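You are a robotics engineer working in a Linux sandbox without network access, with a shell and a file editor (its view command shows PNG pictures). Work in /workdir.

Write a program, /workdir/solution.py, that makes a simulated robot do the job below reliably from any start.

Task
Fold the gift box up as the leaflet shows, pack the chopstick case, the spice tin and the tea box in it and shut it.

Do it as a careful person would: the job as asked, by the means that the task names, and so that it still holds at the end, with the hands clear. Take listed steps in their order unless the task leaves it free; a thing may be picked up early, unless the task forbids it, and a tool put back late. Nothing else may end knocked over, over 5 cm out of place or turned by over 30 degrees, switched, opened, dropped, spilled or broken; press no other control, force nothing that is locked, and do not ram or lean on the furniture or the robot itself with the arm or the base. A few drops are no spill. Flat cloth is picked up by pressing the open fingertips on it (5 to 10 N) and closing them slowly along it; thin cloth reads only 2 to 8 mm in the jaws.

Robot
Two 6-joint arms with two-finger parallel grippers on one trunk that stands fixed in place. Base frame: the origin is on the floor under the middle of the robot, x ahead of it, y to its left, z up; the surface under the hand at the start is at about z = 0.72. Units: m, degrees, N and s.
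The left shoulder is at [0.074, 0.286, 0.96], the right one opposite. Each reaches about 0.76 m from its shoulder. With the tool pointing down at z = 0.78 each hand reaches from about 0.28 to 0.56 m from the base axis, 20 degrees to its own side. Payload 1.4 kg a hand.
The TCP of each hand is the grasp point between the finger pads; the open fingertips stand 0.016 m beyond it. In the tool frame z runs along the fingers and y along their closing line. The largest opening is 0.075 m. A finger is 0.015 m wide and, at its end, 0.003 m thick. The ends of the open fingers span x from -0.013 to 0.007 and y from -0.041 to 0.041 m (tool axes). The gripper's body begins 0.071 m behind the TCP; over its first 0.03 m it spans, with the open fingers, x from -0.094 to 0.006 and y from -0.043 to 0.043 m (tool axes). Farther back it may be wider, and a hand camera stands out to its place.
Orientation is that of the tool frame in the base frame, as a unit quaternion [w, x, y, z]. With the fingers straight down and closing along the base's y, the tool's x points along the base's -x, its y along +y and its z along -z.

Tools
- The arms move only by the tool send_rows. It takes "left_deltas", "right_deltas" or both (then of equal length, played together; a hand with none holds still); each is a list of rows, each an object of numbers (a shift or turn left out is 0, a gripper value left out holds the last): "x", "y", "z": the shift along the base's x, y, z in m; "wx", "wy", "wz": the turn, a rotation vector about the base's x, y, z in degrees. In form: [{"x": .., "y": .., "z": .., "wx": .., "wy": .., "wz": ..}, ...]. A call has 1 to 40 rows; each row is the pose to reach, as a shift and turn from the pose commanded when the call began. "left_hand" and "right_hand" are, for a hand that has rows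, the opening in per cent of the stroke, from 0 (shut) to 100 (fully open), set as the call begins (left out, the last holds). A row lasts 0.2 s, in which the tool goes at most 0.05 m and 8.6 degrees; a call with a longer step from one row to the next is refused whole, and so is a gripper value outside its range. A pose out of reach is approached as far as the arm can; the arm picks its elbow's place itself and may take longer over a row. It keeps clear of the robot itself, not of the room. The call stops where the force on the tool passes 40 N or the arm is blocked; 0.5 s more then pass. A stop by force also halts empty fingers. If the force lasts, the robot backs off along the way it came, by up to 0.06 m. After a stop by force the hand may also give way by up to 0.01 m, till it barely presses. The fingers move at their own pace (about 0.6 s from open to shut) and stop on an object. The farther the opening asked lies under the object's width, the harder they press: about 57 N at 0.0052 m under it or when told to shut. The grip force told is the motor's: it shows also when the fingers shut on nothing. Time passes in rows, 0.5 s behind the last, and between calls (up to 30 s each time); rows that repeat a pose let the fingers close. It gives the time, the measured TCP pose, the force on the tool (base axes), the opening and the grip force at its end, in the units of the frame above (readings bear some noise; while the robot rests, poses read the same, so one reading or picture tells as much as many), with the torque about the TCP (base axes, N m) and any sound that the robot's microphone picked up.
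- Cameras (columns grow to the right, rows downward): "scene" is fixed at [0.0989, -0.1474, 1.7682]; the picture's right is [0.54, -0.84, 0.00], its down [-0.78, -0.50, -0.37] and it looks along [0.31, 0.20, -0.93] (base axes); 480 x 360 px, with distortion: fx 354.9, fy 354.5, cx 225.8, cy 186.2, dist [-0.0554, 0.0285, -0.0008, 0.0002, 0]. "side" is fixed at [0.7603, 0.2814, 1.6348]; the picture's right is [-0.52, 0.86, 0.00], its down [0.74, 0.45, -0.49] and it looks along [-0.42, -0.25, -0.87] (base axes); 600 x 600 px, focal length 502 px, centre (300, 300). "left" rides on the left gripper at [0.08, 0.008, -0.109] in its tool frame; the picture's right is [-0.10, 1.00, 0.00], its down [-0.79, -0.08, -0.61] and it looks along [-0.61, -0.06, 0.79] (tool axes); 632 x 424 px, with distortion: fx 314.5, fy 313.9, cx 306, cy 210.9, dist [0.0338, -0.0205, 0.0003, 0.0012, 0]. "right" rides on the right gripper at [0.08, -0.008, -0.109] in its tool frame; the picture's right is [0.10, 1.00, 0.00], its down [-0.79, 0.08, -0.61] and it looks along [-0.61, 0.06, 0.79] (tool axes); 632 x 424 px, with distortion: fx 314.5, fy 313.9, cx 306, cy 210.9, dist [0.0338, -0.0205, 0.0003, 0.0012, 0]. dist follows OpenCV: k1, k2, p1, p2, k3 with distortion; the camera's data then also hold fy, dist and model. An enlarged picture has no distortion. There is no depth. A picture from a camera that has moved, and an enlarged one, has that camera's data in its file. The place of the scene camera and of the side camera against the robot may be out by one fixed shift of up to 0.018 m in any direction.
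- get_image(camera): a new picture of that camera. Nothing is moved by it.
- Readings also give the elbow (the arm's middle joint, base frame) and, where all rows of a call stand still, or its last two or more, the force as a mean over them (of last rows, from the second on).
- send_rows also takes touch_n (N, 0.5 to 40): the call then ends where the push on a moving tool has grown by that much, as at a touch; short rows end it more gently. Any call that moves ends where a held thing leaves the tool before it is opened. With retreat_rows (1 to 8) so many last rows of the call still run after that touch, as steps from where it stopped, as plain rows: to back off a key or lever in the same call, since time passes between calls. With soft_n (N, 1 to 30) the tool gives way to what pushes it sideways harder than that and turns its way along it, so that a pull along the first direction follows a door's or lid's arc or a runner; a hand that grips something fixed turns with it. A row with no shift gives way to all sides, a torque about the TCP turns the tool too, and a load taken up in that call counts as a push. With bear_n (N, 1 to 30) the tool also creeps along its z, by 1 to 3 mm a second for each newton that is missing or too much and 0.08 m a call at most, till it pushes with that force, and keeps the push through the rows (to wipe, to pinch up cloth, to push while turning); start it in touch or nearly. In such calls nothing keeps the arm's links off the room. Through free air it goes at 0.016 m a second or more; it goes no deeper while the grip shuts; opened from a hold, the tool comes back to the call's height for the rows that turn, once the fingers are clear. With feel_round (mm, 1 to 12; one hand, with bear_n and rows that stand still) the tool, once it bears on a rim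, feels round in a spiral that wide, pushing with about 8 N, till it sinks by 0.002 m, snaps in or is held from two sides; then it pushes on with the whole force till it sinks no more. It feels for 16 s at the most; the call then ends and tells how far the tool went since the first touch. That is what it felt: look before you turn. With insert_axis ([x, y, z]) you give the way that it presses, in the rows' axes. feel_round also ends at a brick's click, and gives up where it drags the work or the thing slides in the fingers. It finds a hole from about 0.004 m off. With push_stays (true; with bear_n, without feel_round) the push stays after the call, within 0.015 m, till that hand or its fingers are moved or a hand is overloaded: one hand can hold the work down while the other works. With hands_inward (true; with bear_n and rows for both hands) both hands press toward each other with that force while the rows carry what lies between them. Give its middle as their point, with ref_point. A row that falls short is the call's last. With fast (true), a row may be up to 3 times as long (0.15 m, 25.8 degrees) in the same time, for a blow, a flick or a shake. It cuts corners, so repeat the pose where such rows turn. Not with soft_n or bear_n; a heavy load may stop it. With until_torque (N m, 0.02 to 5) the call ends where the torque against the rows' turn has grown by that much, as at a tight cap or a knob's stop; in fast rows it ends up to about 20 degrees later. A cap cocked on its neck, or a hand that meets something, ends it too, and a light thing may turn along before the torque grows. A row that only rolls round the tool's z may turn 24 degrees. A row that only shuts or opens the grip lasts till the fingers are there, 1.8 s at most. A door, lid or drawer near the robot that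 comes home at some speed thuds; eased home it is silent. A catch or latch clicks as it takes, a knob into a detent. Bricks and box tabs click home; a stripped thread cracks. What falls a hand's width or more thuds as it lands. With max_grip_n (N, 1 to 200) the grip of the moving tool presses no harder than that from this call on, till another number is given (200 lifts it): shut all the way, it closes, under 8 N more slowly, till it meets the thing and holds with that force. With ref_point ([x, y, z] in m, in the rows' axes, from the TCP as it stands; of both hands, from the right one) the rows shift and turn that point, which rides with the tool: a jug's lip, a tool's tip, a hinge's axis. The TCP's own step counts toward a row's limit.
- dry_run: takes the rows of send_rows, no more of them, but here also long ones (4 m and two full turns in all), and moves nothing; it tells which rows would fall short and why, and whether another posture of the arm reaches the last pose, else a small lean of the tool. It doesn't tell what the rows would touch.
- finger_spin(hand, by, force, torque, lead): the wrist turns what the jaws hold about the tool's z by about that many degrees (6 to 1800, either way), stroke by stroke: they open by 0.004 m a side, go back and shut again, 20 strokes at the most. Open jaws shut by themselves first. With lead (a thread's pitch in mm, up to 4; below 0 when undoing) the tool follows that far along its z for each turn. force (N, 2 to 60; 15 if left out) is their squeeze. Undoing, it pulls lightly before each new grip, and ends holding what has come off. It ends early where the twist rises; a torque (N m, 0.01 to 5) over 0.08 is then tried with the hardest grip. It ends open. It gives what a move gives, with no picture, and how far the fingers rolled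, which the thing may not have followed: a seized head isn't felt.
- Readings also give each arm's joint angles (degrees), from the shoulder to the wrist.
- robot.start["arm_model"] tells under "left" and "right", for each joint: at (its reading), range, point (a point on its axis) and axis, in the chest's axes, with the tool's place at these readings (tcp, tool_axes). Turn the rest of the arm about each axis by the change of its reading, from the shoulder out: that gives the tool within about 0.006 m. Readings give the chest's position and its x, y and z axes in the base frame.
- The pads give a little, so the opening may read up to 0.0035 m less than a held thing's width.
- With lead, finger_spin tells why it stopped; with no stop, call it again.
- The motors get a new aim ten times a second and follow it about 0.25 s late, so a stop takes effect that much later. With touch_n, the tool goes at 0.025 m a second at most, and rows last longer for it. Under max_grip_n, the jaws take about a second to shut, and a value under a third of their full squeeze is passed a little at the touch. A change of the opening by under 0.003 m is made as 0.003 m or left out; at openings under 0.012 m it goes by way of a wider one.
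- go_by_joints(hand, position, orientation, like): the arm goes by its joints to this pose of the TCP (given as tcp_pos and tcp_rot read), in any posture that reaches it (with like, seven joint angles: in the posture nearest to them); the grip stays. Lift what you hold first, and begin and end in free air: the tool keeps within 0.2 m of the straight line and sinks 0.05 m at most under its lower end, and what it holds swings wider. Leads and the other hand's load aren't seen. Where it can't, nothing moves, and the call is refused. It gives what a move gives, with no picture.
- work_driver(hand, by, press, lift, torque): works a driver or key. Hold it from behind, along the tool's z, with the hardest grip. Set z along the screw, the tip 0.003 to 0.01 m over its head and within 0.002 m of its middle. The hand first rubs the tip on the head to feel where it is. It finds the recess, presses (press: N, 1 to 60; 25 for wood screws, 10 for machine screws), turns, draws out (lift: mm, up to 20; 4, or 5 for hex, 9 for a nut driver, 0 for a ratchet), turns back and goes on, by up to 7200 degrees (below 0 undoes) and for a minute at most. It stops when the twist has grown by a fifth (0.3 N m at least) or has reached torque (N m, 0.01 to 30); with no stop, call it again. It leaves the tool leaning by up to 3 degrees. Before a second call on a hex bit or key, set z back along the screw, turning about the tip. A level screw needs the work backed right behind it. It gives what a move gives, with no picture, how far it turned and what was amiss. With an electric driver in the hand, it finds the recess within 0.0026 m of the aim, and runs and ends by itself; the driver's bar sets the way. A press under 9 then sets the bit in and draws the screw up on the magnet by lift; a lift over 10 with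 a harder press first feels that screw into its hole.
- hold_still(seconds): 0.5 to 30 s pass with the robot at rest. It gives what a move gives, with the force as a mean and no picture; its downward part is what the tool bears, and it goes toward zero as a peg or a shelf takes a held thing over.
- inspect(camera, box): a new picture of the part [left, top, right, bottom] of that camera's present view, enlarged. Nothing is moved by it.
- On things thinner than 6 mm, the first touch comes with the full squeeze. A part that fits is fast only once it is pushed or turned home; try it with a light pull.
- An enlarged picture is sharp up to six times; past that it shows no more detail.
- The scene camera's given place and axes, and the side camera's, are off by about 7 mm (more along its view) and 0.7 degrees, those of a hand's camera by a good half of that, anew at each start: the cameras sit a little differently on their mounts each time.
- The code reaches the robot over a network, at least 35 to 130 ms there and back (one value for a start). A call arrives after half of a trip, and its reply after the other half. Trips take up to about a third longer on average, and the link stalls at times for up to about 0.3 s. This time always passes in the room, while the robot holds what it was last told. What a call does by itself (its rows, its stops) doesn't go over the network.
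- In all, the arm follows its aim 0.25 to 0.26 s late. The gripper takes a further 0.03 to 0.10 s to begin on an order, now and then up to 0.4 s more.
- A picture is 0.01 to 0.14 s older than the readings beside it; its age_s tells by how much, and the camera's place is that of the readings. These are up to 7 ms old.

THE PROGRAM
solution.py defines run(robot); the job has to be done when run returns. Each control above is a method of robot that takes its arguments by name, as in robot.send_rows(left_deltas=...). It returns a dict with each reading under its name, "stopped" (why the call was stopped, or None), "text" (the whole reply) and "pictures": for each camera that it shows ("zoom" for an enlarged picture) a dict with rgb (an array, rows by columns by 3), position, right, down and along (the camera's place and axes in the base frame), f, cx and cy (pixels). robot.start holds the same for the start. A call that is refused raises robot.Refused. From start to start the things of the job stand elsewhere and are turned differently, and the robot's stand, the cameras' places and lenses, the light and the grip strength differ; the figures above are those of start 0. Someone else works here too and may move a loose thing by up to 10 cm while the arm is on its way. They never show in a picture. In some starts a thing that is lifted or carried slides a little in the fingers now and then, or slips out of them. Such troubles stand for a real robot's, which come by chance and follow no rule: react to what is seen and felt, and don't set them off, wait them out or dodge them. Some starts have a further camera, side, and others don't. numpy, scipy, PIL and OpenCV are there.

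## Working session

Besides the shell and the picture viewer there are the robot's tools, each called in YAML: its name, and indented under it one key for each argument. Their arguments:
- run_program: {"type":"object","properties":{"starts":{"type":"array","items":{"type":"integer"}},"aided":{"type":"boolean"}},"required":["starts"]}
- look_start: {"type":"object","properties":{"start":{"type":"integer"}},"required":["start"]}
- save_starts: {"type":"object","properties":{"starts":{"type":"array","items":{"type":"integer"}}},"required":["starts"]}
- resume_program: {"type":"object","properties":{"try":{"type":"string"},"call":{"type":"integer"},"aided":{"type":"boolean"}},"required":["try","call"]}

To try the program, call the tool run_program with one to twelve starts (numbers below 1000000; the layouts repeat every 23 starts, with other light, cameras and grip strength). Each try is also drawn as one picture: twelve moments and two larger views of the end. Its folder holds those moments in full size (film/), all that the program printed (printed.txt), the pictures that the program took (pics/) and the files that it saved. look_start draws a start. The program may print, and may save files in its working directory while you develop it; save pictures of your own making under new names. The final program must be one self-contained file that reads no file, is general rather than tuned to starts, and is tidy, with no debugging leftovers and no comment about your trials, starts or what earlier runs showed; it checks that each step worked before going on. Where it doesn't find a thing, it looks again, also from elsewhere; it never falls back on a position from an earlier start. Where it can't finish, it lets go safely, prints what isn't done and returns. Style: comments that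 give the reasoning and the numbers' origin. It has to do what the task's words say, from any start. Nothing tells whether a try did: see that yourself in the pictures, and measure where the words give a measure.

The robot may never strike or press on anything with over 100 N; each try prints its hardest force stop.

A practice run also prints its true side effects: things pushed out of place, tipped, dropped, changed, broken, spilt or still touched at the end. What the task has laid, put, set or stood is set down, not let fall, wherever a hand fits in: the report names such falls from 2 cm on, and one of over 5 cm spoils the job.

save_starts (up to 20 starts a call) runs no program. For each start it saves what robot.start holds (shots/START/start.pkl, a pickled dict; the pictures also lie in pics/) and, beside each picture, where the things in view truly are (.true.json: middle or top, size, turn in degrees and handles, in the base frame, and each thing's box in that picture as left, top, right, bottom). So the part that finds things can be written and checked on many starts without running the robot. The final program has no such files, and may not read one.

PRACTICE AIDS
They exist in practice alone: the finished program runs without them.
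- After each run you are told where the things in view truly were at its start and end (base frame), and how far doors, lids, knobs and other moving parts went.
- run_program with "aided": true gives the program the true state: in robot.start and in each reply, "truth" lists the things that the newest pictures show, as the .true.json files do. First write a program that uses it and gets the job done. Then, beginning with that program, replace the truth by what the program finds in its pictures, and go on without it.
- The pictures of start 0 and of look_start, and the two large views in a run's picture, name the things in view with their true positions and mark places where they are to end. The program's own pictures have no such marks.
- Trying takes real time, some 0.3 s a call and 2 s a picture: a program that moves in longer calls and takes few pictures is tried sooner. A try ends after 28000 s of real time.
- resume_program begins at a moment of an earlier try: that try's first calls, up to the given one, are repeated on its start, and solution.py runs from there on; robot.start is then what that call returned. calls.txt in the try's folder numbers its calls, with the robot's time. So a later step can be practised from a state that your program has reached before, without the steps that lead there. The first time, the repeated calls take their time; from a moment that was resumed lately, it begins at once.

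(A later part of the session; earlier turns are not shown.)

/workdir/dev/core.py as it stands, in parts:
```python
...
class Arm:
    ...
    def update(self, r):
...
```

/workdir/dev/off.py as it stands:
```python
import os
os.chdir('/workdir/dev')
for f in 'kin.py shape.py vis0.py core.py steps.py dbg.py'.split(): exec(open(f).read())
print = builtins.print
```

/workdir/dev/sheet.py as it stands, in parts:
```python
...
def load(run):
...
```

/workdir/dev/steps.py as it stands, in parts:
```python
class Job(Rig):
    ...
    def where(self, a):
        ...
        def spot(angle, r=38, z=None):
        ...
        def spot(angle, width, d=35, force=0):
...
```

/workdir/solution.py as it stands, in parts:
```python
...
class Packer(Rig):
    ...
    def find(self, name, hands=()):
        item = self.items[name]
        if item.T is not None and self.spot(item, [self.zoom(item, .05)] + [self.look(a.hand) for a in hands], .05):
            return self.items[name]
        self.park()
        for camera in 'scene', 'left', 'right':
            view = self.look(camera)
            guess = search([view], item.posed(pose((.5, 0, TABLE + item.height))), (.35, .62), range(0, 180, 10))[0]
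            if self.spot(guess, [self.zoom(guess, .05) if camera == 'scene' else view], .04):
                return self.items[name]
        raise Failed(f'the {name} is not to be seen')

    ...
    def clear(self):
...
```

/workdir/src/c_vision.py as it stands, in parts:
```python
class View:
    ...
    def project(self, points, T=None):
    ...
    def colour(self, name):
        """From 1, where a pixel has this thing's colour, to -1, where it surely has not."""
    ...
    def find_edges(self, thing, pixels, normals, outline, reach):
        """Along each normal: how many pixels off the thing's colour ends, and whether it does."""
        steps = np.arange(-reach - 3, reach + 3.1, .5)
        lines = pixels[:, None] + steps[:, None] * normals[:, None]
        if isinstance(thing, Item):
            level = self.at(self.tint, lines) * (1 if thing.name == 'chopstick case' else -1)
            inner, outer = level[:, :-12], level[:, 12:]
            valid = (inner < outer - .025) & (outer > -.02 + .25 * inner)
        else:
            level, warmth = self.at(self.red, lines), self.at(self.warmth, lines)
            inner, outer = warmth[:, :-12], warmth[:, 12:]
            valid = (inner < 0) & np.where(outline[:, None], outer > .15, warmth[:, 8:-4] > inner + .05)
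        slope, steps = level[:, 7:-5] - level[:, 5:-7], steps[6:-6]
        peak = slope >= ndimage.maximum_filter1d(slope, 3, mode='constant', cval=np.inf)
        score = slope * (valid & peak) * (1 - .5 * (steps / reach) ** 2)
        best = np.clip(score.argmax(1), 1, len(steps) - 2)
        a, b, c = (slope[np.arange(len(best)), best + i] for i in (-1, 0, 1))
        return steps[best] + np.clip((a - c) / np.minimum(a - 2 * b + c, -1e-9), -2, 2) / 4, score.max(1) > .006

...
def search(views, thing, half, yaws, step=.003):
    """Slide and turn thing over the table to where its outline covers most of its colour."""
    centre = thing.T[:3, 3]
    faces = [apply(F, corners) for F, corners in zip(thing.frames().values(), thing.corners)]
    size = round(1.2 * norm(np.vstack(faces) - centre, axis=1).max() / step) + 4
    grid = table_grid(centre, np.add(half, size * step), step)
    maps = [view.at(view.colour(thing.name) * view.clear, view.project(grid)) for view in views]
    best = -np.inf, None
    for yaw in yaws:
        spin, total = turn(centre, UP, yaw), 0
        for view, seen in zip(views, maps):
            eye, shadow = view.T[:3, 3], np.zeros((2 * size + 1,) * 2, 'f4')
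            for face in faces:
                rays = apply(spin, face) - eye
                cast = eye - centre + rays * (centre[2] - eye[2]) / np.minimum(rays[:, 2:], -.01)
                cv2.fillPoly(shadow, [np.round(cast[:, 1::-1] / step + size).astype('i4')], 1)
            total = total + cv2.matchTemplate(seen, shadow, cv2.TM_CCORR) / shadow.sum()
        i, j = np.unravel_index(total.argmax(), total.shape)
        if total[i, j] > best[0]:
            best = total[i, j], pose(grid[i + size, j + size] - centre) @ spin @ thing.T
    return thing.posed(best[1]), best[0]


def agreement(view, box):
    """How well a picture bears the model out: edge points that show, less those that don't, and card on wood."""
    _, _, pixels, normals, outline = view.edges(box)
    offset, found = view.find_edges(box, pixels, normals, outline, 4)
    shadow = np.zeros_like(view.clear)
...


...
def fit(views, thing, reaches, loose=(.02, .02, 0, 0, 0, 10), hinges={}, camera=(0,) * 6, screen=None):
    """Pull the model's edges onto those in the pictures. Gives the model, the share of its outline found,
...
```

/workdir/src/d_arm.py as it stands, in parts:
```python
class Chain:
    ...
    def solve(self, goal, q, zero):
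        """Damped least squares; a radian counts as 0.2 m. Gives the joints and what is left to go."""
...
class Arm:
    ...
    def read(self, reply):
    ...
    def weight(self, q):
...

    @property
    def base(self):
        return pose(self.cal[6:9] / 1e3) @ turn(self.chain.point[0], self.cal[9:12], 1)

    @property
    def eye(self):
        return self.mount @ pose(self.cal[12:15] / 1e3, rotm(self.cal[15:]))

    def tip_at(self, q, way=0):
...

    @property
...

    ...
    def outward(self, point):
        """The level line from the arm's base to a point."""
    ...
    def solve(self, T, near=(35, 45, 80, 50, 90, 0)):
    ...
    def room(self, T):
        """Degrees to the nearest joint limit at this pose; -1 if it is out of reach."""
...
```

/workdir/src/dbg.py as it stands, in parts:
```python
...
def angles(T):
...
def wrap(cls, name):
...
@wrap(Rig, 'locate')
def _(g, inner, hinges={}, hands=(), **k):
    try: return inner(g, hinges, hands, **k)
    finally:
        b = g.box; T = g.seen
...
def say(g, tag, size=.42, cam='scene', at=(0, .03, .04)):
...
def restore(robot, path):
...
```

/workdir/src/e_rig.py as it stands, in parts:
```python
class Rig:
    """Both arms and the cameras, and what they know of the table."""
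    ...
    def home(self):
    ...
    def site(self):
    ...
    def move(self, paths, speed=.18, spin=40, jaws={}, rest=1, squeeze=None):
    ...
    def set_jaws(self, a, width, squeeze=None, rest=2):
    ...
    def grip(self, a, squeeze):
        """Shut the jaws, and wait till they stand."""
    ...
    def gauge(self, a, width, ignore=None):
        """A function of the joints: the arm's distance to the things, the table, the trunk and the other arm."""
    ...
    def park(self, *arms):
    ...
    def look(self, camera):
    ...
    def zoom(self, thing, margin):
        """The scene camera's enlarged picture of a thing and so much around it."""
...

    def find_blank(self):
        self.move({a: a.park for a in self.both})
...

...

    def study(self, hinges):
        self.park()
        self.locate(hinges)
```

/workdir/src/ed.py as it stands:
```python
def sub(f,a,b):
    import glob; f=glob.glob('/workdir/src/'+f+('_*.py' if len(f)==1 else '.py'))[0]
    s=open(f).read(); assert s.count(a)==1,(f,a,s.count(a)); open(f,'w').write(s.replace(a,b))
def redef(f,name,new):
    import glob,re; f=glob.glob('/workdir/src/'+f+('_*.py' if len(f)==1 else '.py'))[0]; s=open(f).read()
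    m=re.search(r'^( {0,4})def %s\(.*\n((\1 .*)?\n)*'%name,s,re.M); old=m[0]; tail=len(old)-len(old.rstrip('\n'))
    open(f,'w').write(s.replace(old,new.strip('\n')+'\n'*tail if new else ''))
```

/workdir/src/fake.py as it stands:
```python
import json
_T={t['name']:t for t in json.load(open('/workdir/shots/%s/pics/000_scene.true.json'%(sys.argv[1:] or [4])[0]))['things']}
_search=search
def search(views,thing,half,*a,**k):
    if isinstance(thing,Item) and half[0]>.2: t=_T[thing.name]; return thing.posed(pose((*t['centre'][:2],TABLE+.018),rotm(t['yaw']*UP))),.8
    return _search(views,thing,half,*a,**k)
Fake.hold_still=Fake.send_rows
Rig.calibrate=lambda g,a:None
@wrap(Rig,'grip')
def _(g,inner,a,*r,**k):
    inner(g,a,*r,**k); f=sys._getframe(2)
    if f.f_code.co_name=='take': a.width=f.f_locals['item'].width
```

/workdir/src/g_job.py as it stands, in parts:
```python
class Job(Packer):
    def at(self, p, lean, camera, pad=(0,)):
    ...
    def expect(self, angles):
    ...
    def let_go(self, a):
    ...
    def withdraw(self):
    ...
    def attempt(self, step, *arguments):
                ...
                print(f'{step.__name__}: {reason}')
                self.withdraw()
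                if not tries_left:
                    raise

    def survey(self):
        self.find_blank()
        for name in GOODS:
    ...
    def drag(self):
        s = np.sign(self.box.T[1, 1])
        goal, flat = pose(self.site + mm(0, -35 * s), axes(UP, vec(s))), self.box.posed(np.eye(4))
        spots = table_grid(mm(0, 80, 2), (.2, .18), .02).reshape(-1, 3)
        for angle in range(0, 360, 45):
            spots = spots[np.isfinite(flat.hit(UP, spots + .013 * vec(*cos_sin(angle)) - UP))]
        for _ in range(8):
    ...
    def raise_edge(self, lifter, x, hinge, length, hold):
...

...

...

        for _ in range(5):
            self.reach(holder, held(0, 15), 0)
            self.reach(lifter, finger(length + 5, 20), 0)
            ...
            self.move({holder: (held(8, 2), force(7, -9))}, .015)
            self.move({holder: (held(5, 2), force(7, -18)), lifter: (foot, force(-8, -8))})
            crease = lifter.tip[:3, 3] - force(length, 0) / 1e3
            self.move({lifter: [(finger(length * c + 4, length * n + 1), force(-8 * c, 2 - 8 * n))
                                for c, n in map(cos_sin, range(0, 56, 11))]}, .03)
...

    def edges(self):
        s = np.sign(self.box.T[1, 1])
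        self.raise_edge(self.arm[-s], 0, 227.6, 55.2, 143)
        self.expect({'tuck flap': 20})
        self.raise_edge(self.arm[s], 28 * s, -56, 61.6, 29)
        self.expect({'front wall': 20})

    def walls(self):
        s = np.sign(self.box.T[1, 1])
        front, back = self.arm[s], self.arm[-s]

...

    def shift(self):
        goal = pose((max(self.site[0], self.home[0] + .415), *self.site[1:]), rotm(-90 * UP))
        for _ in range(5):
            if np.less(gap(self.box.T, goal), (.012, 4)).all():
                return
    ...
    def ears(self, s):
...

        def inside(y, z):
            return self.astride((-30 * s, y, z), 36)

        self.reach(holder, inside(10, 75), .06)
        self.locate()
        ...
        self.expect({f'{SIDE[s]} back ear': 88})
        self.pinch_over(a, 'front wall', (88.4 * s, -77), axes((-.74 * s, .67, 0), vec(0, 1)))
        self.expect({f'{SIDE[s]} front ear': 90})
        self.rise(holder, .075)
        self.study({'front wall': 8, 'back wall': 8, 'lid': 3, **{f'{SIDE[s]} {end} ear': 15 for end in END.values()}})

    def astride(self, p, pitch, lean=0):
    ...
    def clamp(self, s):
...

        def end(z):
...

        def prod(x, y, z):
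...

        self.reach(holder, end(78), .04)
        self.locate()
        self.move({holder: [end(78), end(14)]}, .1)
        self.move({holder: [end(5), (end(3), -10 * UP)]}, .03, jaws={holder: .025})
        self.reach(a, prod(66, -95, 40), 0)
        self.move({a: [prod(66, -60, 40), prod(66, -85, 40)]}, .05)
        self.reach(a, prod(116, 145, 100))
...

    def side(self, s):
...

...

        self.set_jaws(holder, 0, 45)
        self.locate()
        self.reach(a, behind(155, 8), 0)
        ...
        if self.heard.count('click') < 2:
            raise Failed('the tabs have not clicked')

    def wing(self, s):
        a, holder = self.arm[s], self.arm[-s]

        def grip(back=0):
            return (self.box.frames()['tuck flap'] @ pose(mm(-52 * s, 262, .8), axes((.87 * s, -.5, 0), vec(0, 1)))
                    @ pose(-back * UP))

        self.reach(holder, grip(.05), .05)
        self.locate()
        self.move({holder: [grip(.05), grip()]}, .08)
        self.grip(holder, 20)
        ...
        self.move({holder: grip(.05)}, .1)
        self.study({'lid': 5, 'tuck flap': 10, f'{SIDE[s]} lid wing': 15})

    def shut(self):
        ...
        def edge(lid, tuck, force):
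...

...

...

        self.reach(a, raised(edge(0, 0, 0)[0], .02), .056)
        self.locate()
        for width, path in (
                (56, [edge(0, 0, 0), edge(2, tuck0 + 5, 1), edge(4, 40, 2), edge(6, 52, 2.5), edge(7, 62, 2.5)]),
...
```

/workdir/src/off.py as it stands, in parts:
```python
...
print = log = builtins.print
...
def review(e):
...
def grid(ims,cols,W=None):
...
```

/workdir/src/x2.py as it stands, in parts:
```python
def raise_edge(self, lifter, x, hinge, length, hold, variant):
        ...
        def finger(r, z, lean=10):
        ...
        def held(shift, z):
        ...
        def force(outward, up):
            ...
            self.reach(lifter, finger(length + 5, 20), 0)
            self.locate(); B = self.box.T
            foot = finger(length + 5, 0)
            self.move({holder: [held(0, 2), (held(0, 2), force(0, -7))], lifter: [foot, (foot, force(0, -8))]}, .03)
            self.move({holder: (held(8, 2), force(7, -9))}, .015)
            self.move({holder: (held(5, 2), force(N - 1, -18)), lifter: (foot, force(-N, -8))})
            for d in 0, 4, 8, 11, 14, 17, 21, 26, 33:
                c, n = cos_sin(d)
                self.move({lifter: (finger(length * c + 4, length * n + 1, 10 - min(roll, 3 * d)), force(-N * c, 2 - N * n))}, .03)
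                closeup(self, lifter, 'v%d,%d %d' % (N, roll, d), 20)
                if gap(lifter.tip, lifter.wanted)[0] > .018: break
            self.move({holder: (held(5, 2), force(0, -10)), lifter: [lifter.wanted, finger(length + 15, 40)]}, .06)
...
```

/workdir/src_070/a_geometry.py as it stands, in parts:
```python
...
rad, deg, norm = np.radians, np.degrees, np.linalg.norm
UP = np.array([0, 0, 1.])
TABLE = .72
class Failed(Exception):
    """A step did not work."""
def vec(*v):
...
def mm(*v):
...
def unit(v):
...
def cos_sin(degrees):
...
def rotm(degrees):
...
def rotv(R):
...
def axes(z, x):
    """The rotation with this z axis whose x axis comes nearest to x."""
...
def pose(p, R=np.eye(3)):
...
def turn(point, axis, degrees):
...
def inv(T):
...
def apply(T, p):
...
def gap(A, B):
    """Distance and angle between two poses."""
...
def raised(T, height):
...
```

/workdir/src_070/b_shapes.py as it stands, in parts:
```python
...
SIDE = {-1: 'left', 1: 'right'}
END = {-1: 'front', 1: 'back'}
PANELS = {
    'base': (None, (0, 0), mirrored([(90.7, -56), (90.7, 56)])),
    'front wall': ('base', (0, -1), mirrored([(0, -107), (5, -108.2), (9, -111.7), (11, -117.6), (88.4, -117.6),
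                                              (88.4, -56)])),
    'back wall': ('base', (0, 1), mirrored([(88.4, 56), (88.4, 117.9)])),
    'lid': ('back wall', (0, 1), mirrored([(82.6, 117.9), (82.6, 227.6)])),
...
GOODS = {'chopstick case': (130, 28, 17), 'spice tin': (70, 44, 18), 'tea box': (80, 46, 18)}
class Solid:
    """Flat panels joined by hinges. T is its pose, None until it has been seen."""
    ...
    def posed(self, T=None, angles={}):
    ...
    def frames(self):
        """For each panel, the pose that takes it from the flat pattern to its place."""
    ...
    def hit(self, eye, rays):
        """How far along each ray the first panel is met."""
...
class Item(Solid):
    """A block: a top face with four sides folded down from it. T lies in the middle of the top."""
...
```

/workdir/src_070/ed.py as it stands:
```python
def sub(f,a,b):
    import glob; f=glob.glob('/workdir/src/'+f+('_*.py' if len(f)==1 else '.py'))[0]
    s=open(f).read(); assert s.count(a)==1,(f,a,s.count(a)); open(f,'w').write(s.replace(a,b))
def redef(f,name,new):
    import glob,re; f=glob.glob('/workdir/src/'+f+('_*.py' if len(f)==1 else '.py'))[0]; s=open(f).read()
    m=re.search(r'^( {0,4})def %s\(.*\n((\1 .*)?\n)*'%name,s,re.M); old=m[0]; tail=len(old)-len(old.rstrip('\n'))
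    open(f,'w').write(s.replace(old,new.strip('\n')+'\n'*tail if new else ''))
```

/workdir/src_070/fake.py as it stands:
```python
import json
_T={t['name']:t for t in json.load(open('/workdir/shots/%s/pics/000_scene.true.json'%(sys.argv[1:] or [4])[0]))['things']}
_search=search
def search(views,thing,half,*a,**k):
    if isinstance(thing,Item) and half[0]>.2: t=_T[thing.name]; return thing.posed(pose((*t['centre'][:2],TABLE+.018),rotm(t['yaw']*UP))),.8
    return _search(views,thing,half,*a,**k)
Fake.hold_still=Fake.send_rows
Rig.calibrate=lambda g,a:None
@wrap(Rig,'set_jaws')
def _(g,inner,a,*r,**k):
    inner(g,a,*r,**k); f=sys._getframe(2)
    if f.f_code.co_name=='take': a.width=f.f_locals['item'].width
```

```bash
cd /workdir/src
python3 - <<'E'
from ed import *
sub('g',"        for _ in range(5):\n            self.reach(holder, held(0, 15), 0)","        for press in 14, 16, 12, 16, 14, 16:\n            self.reach(holder, held(0, 15), 0)")
sub('g',"(held(5, 2), force(7, -18)), lifter: (foot, force(-8, -8))","(held(5, 2), force(8, -20)), lifter: (foot, force(-press, -8))")
sub('g',"force(-8 * c, 2 - 8 * n)","force(-press * c, 2 - press * n)")
sub('g',"(-30 * s, y, z)","(-35 * s, y, z)")
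sub('g',"inside(10, 75), .06)","inside(10, 75), .054)")
sub('g',"(88.4 * s, -77), axes((-.74 * s, .67, 0)","(88.4 * s, -87), axes((-.8 * s, .6, 0)")
E
cat > t5.py <<'E'
# t5.py RUN/cp 'code' dx,dy,yaw ... : joint room of a step for displaced boxes
exec(open('/workdir/src/off.py').read())
log=say=lambda *a,**k:None
class Fake:
    class Refused(Exception): pass
    def send_rows(s, **k): return dict(stopped=None, text='left_ heard: click, click')
    hold_still=send_rows
Rig.locate=lambda g,*a,**k:None
Rig.study=lambda g,*a,**k:g.park()
Rig.confirm=lambda *a:None
def reach(g,a,T,width=None):
    q,e=a.solve(T); a.q=a.goal=q; g.move({a:T})
Rig.reach=reach
worst=[]
@wrap(Rig,'play')
def _(g,inner,rows,o):
    f=sys._getframe(3); f=f.f_back if f.f_code.co_name=='reach' else f
    for a in rows:
        q=a.q
        for T in rows[a][::2]:
            q,e=a.chain.solve(T,q,0); r=np.minimum(q-a.chain.range[:,0],a.chain.range[:,1]-q); worst.append((round(r.min()),int(r.argmin()),f.f_code.co_name,f.f_lineno))
        a.q=a.goal.copy()
run,cp=sys.argv[1].split('/')
for d in sys.argv[3:]:
    g=restore(Fake(),'%s/cp_%s.pkl'%(run,cp)); x,y,w=map(float,d.split(',')); g.box=g.box.posed(pose(g.home+(x/1e3,y/1e3,TABLE),rotm((w-90)*UP))); out=[]
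    for code in sys.argv[2].split(';'):
        worst.clear()
        try: exec(code); out.append(min(worst))
        except Failed as e:
            import traceback; out.append(('FAIL',[(f.name,f.lineno) for f in traceback.extract_tb(sys.exc_info()[2])][2:-1]))
    print(d,*out)
E
python3 t5.py 076_start17/pack 'g.wing(1);g.wing(-1);g.shut()' 350,0,0 370,0,0 385,0,0 400,0,0 415,0,0 430,0,0; python3 t5.py 076_start17/shift 'g.ears(-1);g.ears(1);g.clamp(1);g.side(1);g.side(-1)' 385,0,0 400,0,0 415,0,0 430,0,0 445,0,0; python3 - <<'E'
exec(open('/workdir/src/off.py').read())
for r in sorted(glob.glob('/workdir/runs/07[0-9]*/cp_cal.pkl')):
    g=restore(None,r[14:]); print(r[14:-11],g.home[:2]*1e3,np.array(g.bounds)*1e3)
E
```

```text
350,0,0 (7, 5, 'set_jaws', 96) (6, 5, 'set_jaws', 96) (17, 3, 'park', 163)
370,0,0 (8, 5, 'set_jaws', 96) (7, 5, 'set_jaws', 96) (17, 3, 'park', 163)
385,0,0 (9, 5, 'set_jaws', 96) (8, 5, 'set_jaws', 96) (17, 3, 'park', 163)
400,0,0 (10, 5, 'set_jaws', 96) (8, 5, 'set_jaws', 96) (17, 3, 'park', 163)
415,0,0 (10, 5, 'set_jaws', 96) (9, 5, 'set_jaws', 96) (17, 3, 'park', 163)
430,0,0 (11, 3, 'pinch_over', 205) (9, 5, 'set_jaws', 96) (17, 3, 'park', 163)
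385,0,0 (17, 3, 'park', 163) (17, 3, 'park', 163) (28, 2, 'clamp', 267) ('FAIL', []) ('FAIL', [])
400,0,0 (17, 3, 'park', 163) (17, 3, 'park', 163) (30, 4, 'clamp', 273) ('FAIL', []) ('FAIL', [])
415,0,0 (17, 3, 'park', 163) (17, 3, 'park', 163) (30, 4, 'clamp', 273) ('FAIL', []) ('FAIL', [])
430,0,0 (17, 3, 'park', 163) (17, 3, 'park', 163) (26, 2, 'clamp', 269) ('FAIL', []) ('FAIL', [])
445,0,0 (17, 3, 'park', 163) (17, 3, 'park', 163) (6, 2, 'clamp', 269) ('FAIL', []) ('FAIL', [])
070_start4 [-13.3  -1.8] [ 160. -592.  596.]
070_start8 [ 2.5 20. ] [ 320. -516.  664.]
072_start17 [-13.2   2. ] [ 196. -648.  544.]
072_start8 [ 2.4 19.7] [ 320. -516.  664.]
076_start0 [9.8 9.8] [ 172. -636.  564.]
076_start1 [-4.6 -1.7] [ 256. -756.  444.]
076_start17 [-13.5   1.7] [ 196. -648.  544.]
076_start2 [15.7  6.5] [ 188. -628.  436.]
076_start3 [-5.5 10.6] [ 208. -544.  648.]
076_start5 [-6.9 18.4] [ 160. -660.  460.]
078_start0 [9.5 9.1] [ 172. -636.  564.]
078_start2 [16.1  6.2] [ 188. -628.  436.]
078_start5 [-7.  18.1] [ 160. -660.  460.]
078_start6 [-24.4  -6.8] [ 300. -552.  636.]
```

```bash
cd /workdir/src && python3 - <<'E'
exec(open('/workdir/src/off.py').read())
ims=[]
for run,ns in (('076_start3',(287,305)),('076_start17',(368,)),('075_start8',(331,))):
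    for e in load(run):
        if e['n'] in ns and 'cam' in e:
            v=review(e); ims+=[(255*(v.rgb/255)**.7).astype('u1'), (np.dstack([v.colour(n) for n in GOODS])*127+128).astype('u1')]
            h,w=v.tint.shape; c=(slice(h//2-25,h//2+25),slice(w//2-25,w//2+25))
            print(run,e['n'],e['wood'],np.median(v.rgb[c],(0,1)),np.percentile(v.tint[c],(10,50,90))*100,np.percentile(v.warmth[c],(10,50,90))*100)
grid(ims,4,330)
E
```

```text
076_start3 287 [168.5 134.9  83.4] [177.6 132.5  13.6] [-2.7  6.4  6.7] [74.2 85.  86.2]
076_start3 305 [168.5 134.9  83.4] [97.  66.9  4.9] [-7.1  4.   4.7] [64.3 81.2 87.7]
076_start17 368 [137.6  97.4  61.6] [51.1  5.   3.3] [-28.4 -27.1  -5. ] [34.2 79.6 82.3]
075_start8 331 [162.4 113.   65.6] [82.2 49.4  4. ] [-7.7  4.2  4.7] [65.9 83.2 86. ]
```

View /workdir/dev/t.png

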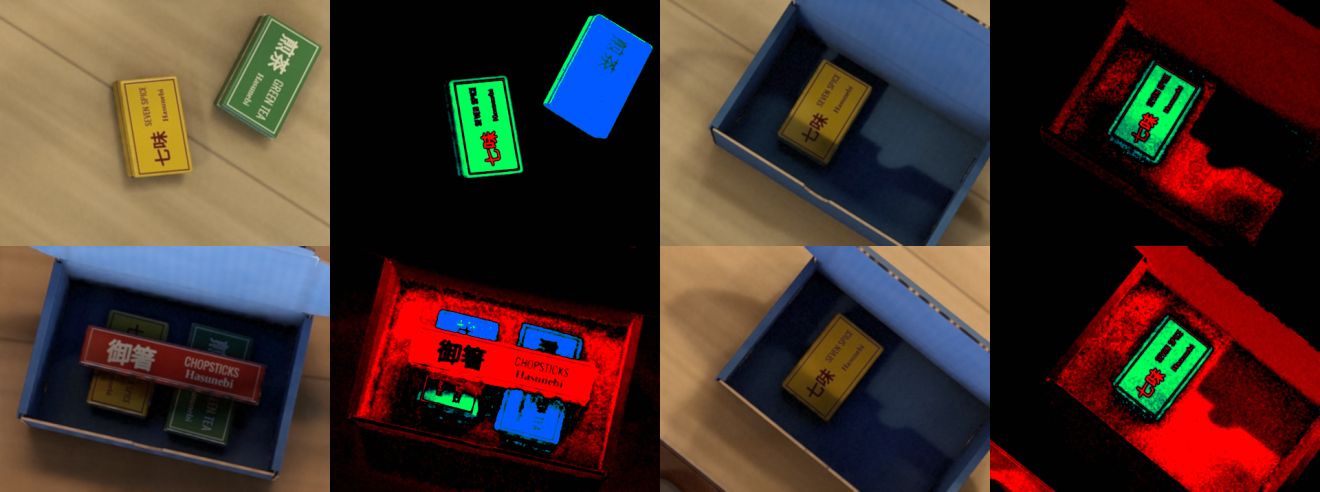

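```bash
cd /workdir/src && cat > t6.py <<'E'
exec(open('/workdir/src/off.py').read())
R={}
for r in ['070_start4','070_start8','072_start17','075_start8']+[x[14:] for x in sorted(glob.glob('/workdir/runs/076*'))]:
    L=load(r); done=set()
    for i,e in enumerate(L):
        if e.get('cam')=='scene' and e['tag']=='find' and e['align'] is not None:
            for n in GOODS:
                t=e['truth'].get(n)
                if not t: continue
                T=e['align']@pose(np.add(t['centre'],(0,0,.009)),rotm(t['yaw']*UP)); v=review(e); u=v.project(T[:3,3])
                if norm(u-v.size/2)>60: continue
                V=[v]+[review(x) for x in L[i+1:i+2] if x.get('cam') in ('left','right') and x['n']==e['n']+1]
                key=(n,len(V),tuple(np.round(t['centre'],2)))
                if key in done: continue
                done.add(key); it=Item(n).posed(T@pose(mm(8,-5),rotm(20*UP)))
                guess,score=search(V,it,(.05,.05),range(-90,90,6),.002); s=fit(V,guess,(12,8,4,3),screen=Solid('gift box',PANELS,1.6,0.).posed(*e['box']))
                E=inv(T)@s.T; R.setdefault((n,len(V)),[]).append((*E[:2,3]*1e3,(rotv(E)[2]+90)%180-90,score*100,s.share*100,s.points))
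for k,v in sorted(R.items()): v=np.array(v); print(k,len(v),'rms',np.sqrt((v[:,:3]**2).mean(0)),'max',abs(v[:,:3]).max(0),'min',v[:,3:].min(0))
E
python3 t6.py; python3 - <<'E'
from ed import *
redef('c','colour','''
    def colour(self, thing):
        """From 1, where a pixel has this thing's colour, to -1, where it surely has not."""
        if thing.name == 'gift box':
            return np.interp(self.warmth, (-.15, .02, .15, .3), (1, 0, 0, -1))
        if thing.name == 'chopstick case':
            level = np.where(self.warmth > .1, np.interp(self.tint, (-.09, -.02), (1, -1)), -1)
        else:
            own = (self.warmth > .42) == (thing.name == 'spice tin')
            level = np.minimum(np.interp(self.tint, (.01, .045), (-1, 1)), np.where(own, 1, -.3))
        stroke = 2 * round(.0025 * self.f[0] / norm((self.T - thing.T)[:3, 3])) + 1
        return cv2.morphologyEx(level, cv2.MORPH_CLOSE, np.ones((stroke, stroke)))
''')
sub('c','view.colour(thing.name)','view.colour(thing)')
sub('c','''            level = self.at(self.tint, lines) * (1 if thing.name == 'chopstick case' else -1)
            inner, outer = level[:, :-12], level[:, 12:]
            valid = (inner < outer - .025) & (outer > -.02 + .25 * inner)
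''','''            level = -self.at(self.colour(thing), lines)
            valid = (level[:, :-12] < .2) & (level[:, 12:] > .5)
''')
E
python3 t6.py
```

```text
('chopstick case', 1) 18 rms [1.8 0.8 0.5] max [2.8 1.8 0.8] min [-23.8  53.4  47. ]
('chopstick case', 2) 9 rms [1.7 1.5 0.3] max [2.6 3.  0.5] min [49.1 55.8 68. ]
('spice tin', 1) 18 rms [2.  2.  1.7] max [4.3 4.  7.1] min [-6.9 29.4 20. ]
('spice tin', 2) 9 rms [3.  1.4 1. ] max [4.6 3.4 2.3] min [28.2 40.5 32. ]
('tea box', 1) 18 rms [1.3 1.8 1. ] max [2.5 3.5 2.7] min [47.6 47.1 33. ]
('tea box', 2) 9 rms [3.6 1.5 0.9] max [7.1 2.8 2.1] min [56.3 35.4 29. ]
('chopstick case', 1) 18 rms [1.5 1.1 0.6] max [2.6 1.9 1.3] min [-15.2  74.7  65. ]
('chopstick case', 2) 9 rms [1.6 1.7 0.4] max [2.6 3.2 0.6] min [60.  57.4 68. ]
('spice tin', 1) 18 rms [2.2 1.5 1. ] max [4.8 3.4 2.8] min [31.4 30.4 21. ]
('spice tin', 2) 9 rms [3.3 1.4 1. ] max [4.6 3.4 2.3] min [56.1 38.  30. ]
('tea box', 1) 18 rms [1.6 1.8 0.7] max [2.9 4.6 1.9] min [72.4 47.9 34. ]
('tea box', 2) 9 rms [3.3 1.2 0.6] max [5.6 2.3 0.9] min [65. 50. 48.]
```

```bash
cd /workdir/src && python3 - <<'E'
from ed import *
redef('c','agreement','')
redef('c','scan','''
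def scan(views, box, guesses):
    """The box with those of the guessed hinge angles that the pictures bear out best: edge points that show,
    less 0.4 for each that should, plus the card (less the wood) that the model covers, in 5 mm cells."""
    cards = [view.colour(box) * view.clear / (.005 * view.f[0] / norm((view.T - box.T)[:3, 3])) ** 2 for view in views]

    def agreement(other):
        total = 0
        for view, card in zip(views, cards):
            _, _, pixels, normals, outline = view.edges(other)
            offset, found = view.find_edges(other, pixels, normals, outline, 4)
            shadow = np.zeros_like(view.clear)
            for F, corners in zip(other.frames().values(), other.corners):
                cv2.fillPoly(shadow, [view.project(apply(F, corners)).round().astype('i4')], 1)
            total += found @ (1 - (offset / 6) ** 2) - .4 * outline.sum() + (shadow * card).sum()
        return total
    return max((box.posed(angles=angles) for angles in guesses), key=agreement)
''')
sub('e','''    def find_blank(self):''','''    def watch(self, a, point):
        """A hand camera's picture from 0.32 m, with the point 18 degrees off the tool's axis: above the fingers."""
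        out = unit(a.outward(point))
        for lean in .3, .5, .8, 1.2:
            R = axes(lean * out - UP, -out)
            T = pose(point - R @ (vec(-.1, 0, .3) + a.mount[:3, 3]), R)
            if a.room(T) > 8 and self.gauge(a, 0)(a.solve(T)[0])[:3].min() > .02:
                self.reach(a, T, 0)
                break
        return self.look(a.hand)

    def find_blank(self):''')
redef('e','locate','''
    def locate(self, hinges={}, views=()):
        """Find the box again, and the angles of these hinges (name: how far each may be out)."""
        box = fit(views or [self.zoom(self.box, .04)], self.box, (24, 16, 10, 6, 4, 3), hinges=hinges)
        if box.share < .5 or box.points < 40:
            raise Failed('the box is not where and as it should be')
        self.box = box
''')
redef('e','study','''
    def study(self, hinges):
        """Look for the box with the hands out of the way: where it was, around that, then from the hands too."""
        self.park()
        with contextlib.suppress(Failed):
            return self.locate(hinges)
        views = [self.zoom(self.box, .14)]
        for a in *self.both, None:
            self.box = search(views, self.box, (.13, .13), range(-48, 49, 4))[0]
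            with contextlib.suppress(Failed):
                return self.locate(hinges, views)
            if a:
                views.append(self.watch(a, self.box.T[:3, 3] + .08 * UP))
                self.park(a)
        raise Failed('the box is not to be seen')

    def measure(self, a, point, *scans):
        """Look at a point of the box from a hand as well, and settle each list of guessed hinge angles."""
        self.park(self.arm[-a.s])
        views = [self.watch(a, apply(self.box.T, mm(*point))), self.zoom(self.box, .04)]
        hinges = dict.fromkeys(('front wall', 'back wall', 'lid', 'tuck flap'), 5)
        self.box = fit(views, self.box, (24, 16, 10, 6, 4), hinges=hinges)
        for guesses in scans:
            self.box = scan(views, self.box, guesses)
            hinges.update(dict.fromkeys(guesses[0], 3))
        self.locate(hinges, views)

    def recheck(self):
        """The box may have been moved while a hand was on its way to it."""
        before = self.box.T
        self.locate()
        if np.greater(gap(before, self.box.T), (.008, 3)).any():
            raise Failed('the box has been moved')
''')
sub('f','''        for camera in 'scene', 'left', 'right':
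            view = self.look(camera)
            guess = search([view], item.posed(pose((.5, 0, TABLE + item.height))), (.35, .62), range(0, 180, 10))[0]
            if self.spot(guess, [self.zoom(guess, .05) if camera == 'scene' else view], .04):
''','''        for a, y in (None, 0), *((a, -a.s * y) for y in (.35, 0) for a in self.both):
            view = self.watch(a, vec(.45, y, TABLE + .08)) if a else self.look('scene')
            self.park()
            guess = search([view], item.posed(pose((.5, 0, TABLE + item.height))), (.35, .62), range(0, 180, 10))[0]
            if self.spot(guess, [view if a else self.zoom(guess, .05)], .04):
''')
sub('g',"spots = spots[np.isfinite(flat.hit(UP, spots + .013 * vec(*cos_sin(angle)) - UP))]","spots = spots[abs(flat.hit(UP, spots + .013 * vec(*cos_sin(angle)) - UP) - 1) < .002]")
sub('g','''        s = np.sign(self.box.T[1, 1])
        goal, flat =''','''        self.clear()
        s = np.sign(self.box.T[1, 1])
        goal, flat =''')
sub('g','''            self.locate()
            if np.less(gap(start, self.box.T), (.006, 2)).all():
                self.move({a: path[0][0] for a, path in paths.items()}, .04, rest=0)
                self.move(paths, .08)
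                self.box = self.box.posed(pose(there - here) @ turn(here, rotv(goal @ inv(start)), share) @ start)
''','''            self.recheck()
            self.move({a: path[0][0] for a, path in paths.items()}, .04, rest=0)
            self.move(paths, .08)
            self.box = self.box.posed(pose(there - here) @ turn(here, rotv(goal @ inv(start)), share) @ start)
''')
sub('g','''            self.locate()
            foot =''','''            self.recheck()
            foot =''')
redef('g','edges','''
    def edges(self):
        self.drag()
        s = np.sign(self.box.T[1, 1])
        if self.box.angle['tuck flap'] < 10:
            self.raise_edge(self.arm[-s], 0, 227.6, 55.2, 143)
            self.expect({'tuck flap': 20})
        self.raise_edge(self.arm[s], 28 * s, -56, 61.6, 29)
        self.expect({'front wall': 20})
''')
sub('g','''        self.locate()
        self.move({back: [finger(29, 2, -40)''','''        self.recheck()
        self.move({back: [finger(29, 2, -40)''')
sub('g','''    def shift(self):
        goal = pose((max(self.site[0], self.home[0] + .415), *self.site[1:]), rotm(-90 * UP))
        for _ in range(5):
            if np.less(gap(self.box.T, goal), (.012, 4)).all():''','''    @property
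    def stand(self):
        return pose((max(self.bounds[0] + .08, self.home[0] + .405), *self.site[1:]), rotm(-90 * UP))

    def shift(self):
        goal = self.stand
        for _ in range(5):
            if np.less(gap(self.box.T, goal), (.015, 4)).all():''')
sub('g','''            self.locate()
            if np.less(gap(start, self.box.T), (.006, 3)).all():
                self.move({a: track[0]}, .08)
                self.grip(a, 12)
                self.move({a: track}, .1, 30)
                say(self, 'shifted %s %d' % (a.hand, len(track)))
                self.let_go(a)
                self.box = self.box.posed(track[-1] @ inv(grip))
                self.study({'front wall': 5, 'back wall': 5, 'lid': 3, 'tuck flap': 5})
''','''            self.recheck()
            self.move({a: track[0]}, .08)
            self.grip(a, 12)
            self.move({a: track}, .1, 30)
            say(self, 'shifted %s %d' % (a.hand, len(track)))
            self.let_go(a)
            self.box = self.box.posed(track[-1] @ inv(grip))
            self.study({'front wall': 5, 'back wall': 5, 'lid': 3, 'tuck flap': 5})
''')
sub('g','''        self.reach(holder, inside(10, 75), .054)
        self.locate()
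''','''        self.shift()
        self.reach(holder, inside(10, 75), .054)
        self.recheck()
''')
sub('g','''        self.study({'front wall': 8, 'back wall': 8, 'lid': 3, **{f'{SIDE[s]} {end} ear': 15 for end in END.values()}})
''','''        ears = [f'{SIDE[s]} {end} ear' for end in END.values()]
        self.measure(a, (70 * s, 0, 50), *([{ear: angle} for angle in range(-10, 121, 5)] for ear in ears))
''')
sub('g','''        self.reach(holder, end(78), .04)
        self.locate()
''','''        self.shift()
        self.reach(holder, end(78), .04)
        self.recheck()
''')
sub('g','''        self.reach(a, prod(66, -95, 40), 0)
''','''        if self.box.angle[f'{SIDE[-s]} inner wall'] > 80:
            self.move({holder: end(7)})
            return self.grip(holder, 45)
        self.reach(a, prod(66, -95, 40), 0)
''')
sub('g','''        self.set_jaws(holder, 0, 45)
''','''        self.clamp(s)
''')
sub('g','''            raise Failed('the tabs have not clicked')
''','''            raise Failed('the tabs have not clicked')
        self.expect(dict.fromkeys(('front wall', 'back wall', *(f'{SIDE[s]} {end} ear' for end in END.values())), 90))
        with contextlib.suppress(Failed):
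            self.locate({'lid': 5, 'tuck flap': 5})
            self.move({a: self.stand @ inv(self.box.T) @ a.tip}, .05)
        self.let_go(a)
        self.study({'lid': 5, 'tuck flap': 5})
''')
sub('g','''        self.reach(holder, grip(.05), .05)
        self.locate()
''','''        self.shift()
        self.reach(holder, grip(.05), .05)
        self.recheck()
''')
sub('g','''        self.study({'lid': 5, 'tuck flap': 10, f'{SIDE[s]} lid wing': 15})
''','''        self.measure(a, (70 * s, 30, 120), [{f'{SIDE[s]} lid wing': angle} for angle in range(-10, 121, 5)])
''')
sub('g','''        self.reach(a, raised(edge(0, 0, 0)[0], .02), .056)
        self.locate()
''','''        self.shift()
        self.reach(a, raised(edge(0, 0, 0)[0], .02), .056)
        self.recheck()
''')
sub('g','''                self.withdraw()
                if not tries_left:
                    raise
''','''                self.withdraw()
                if not tries_left or step.__name__ in ('side', 'shut', 'walls'):
                    raise
                if self.box.T is not None:
                    self.study({})
''')
sub('dbg',"def _(g, inner, hinges={}, hands=(), **k):\n    try: return inner(g, hinges, hands, **k)","def _(g, inner, hinges={}, hands=(), **k):\n    g.box.__dict__.setdefault('points', 0); g.box.__dict__.setdefault('share', 0)\n    try: return inner(g, hinges, hands, **k)")
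s=open('mk').read(); i=s.index('S=['); j=s.index('a=sys.argv')
open('mk','w').write(s[:i]+"""A=lambda f,*x:'; '.join('g.attempt(g.%s%s)'%(f,', %r'%v if v else '') for v in x or [0])
S=[('cal',A('survey')),('edges',A('edges')),('walls',A('walls')),('ears',A('ears',-1,1)),('side',A('side',1)),('sides',A('side',-1)),('pack',A('pack','spice tin','tea box','chopstick case')),('wings',A('wing',1,-1)),('shut',A('shut'))]
"""+s[j:])
E
cat >> fake.py <<'E'
def scan(views,box,g,_s=scan): _s(views,box,g[:2]); return box
Rig.confirm=lambda *a:None
E
SHOW=walls,clamp,side,shut ./mk && ./f 4
```

```text
CHECKPOINT shut 372 t=0 10:47:54 cpu 58 /tmp/f4
```

```bash
cd /workdir && grep -E "^[a-z_]+:" /tmp/f4/out.txt
```

```text
(no output)
```

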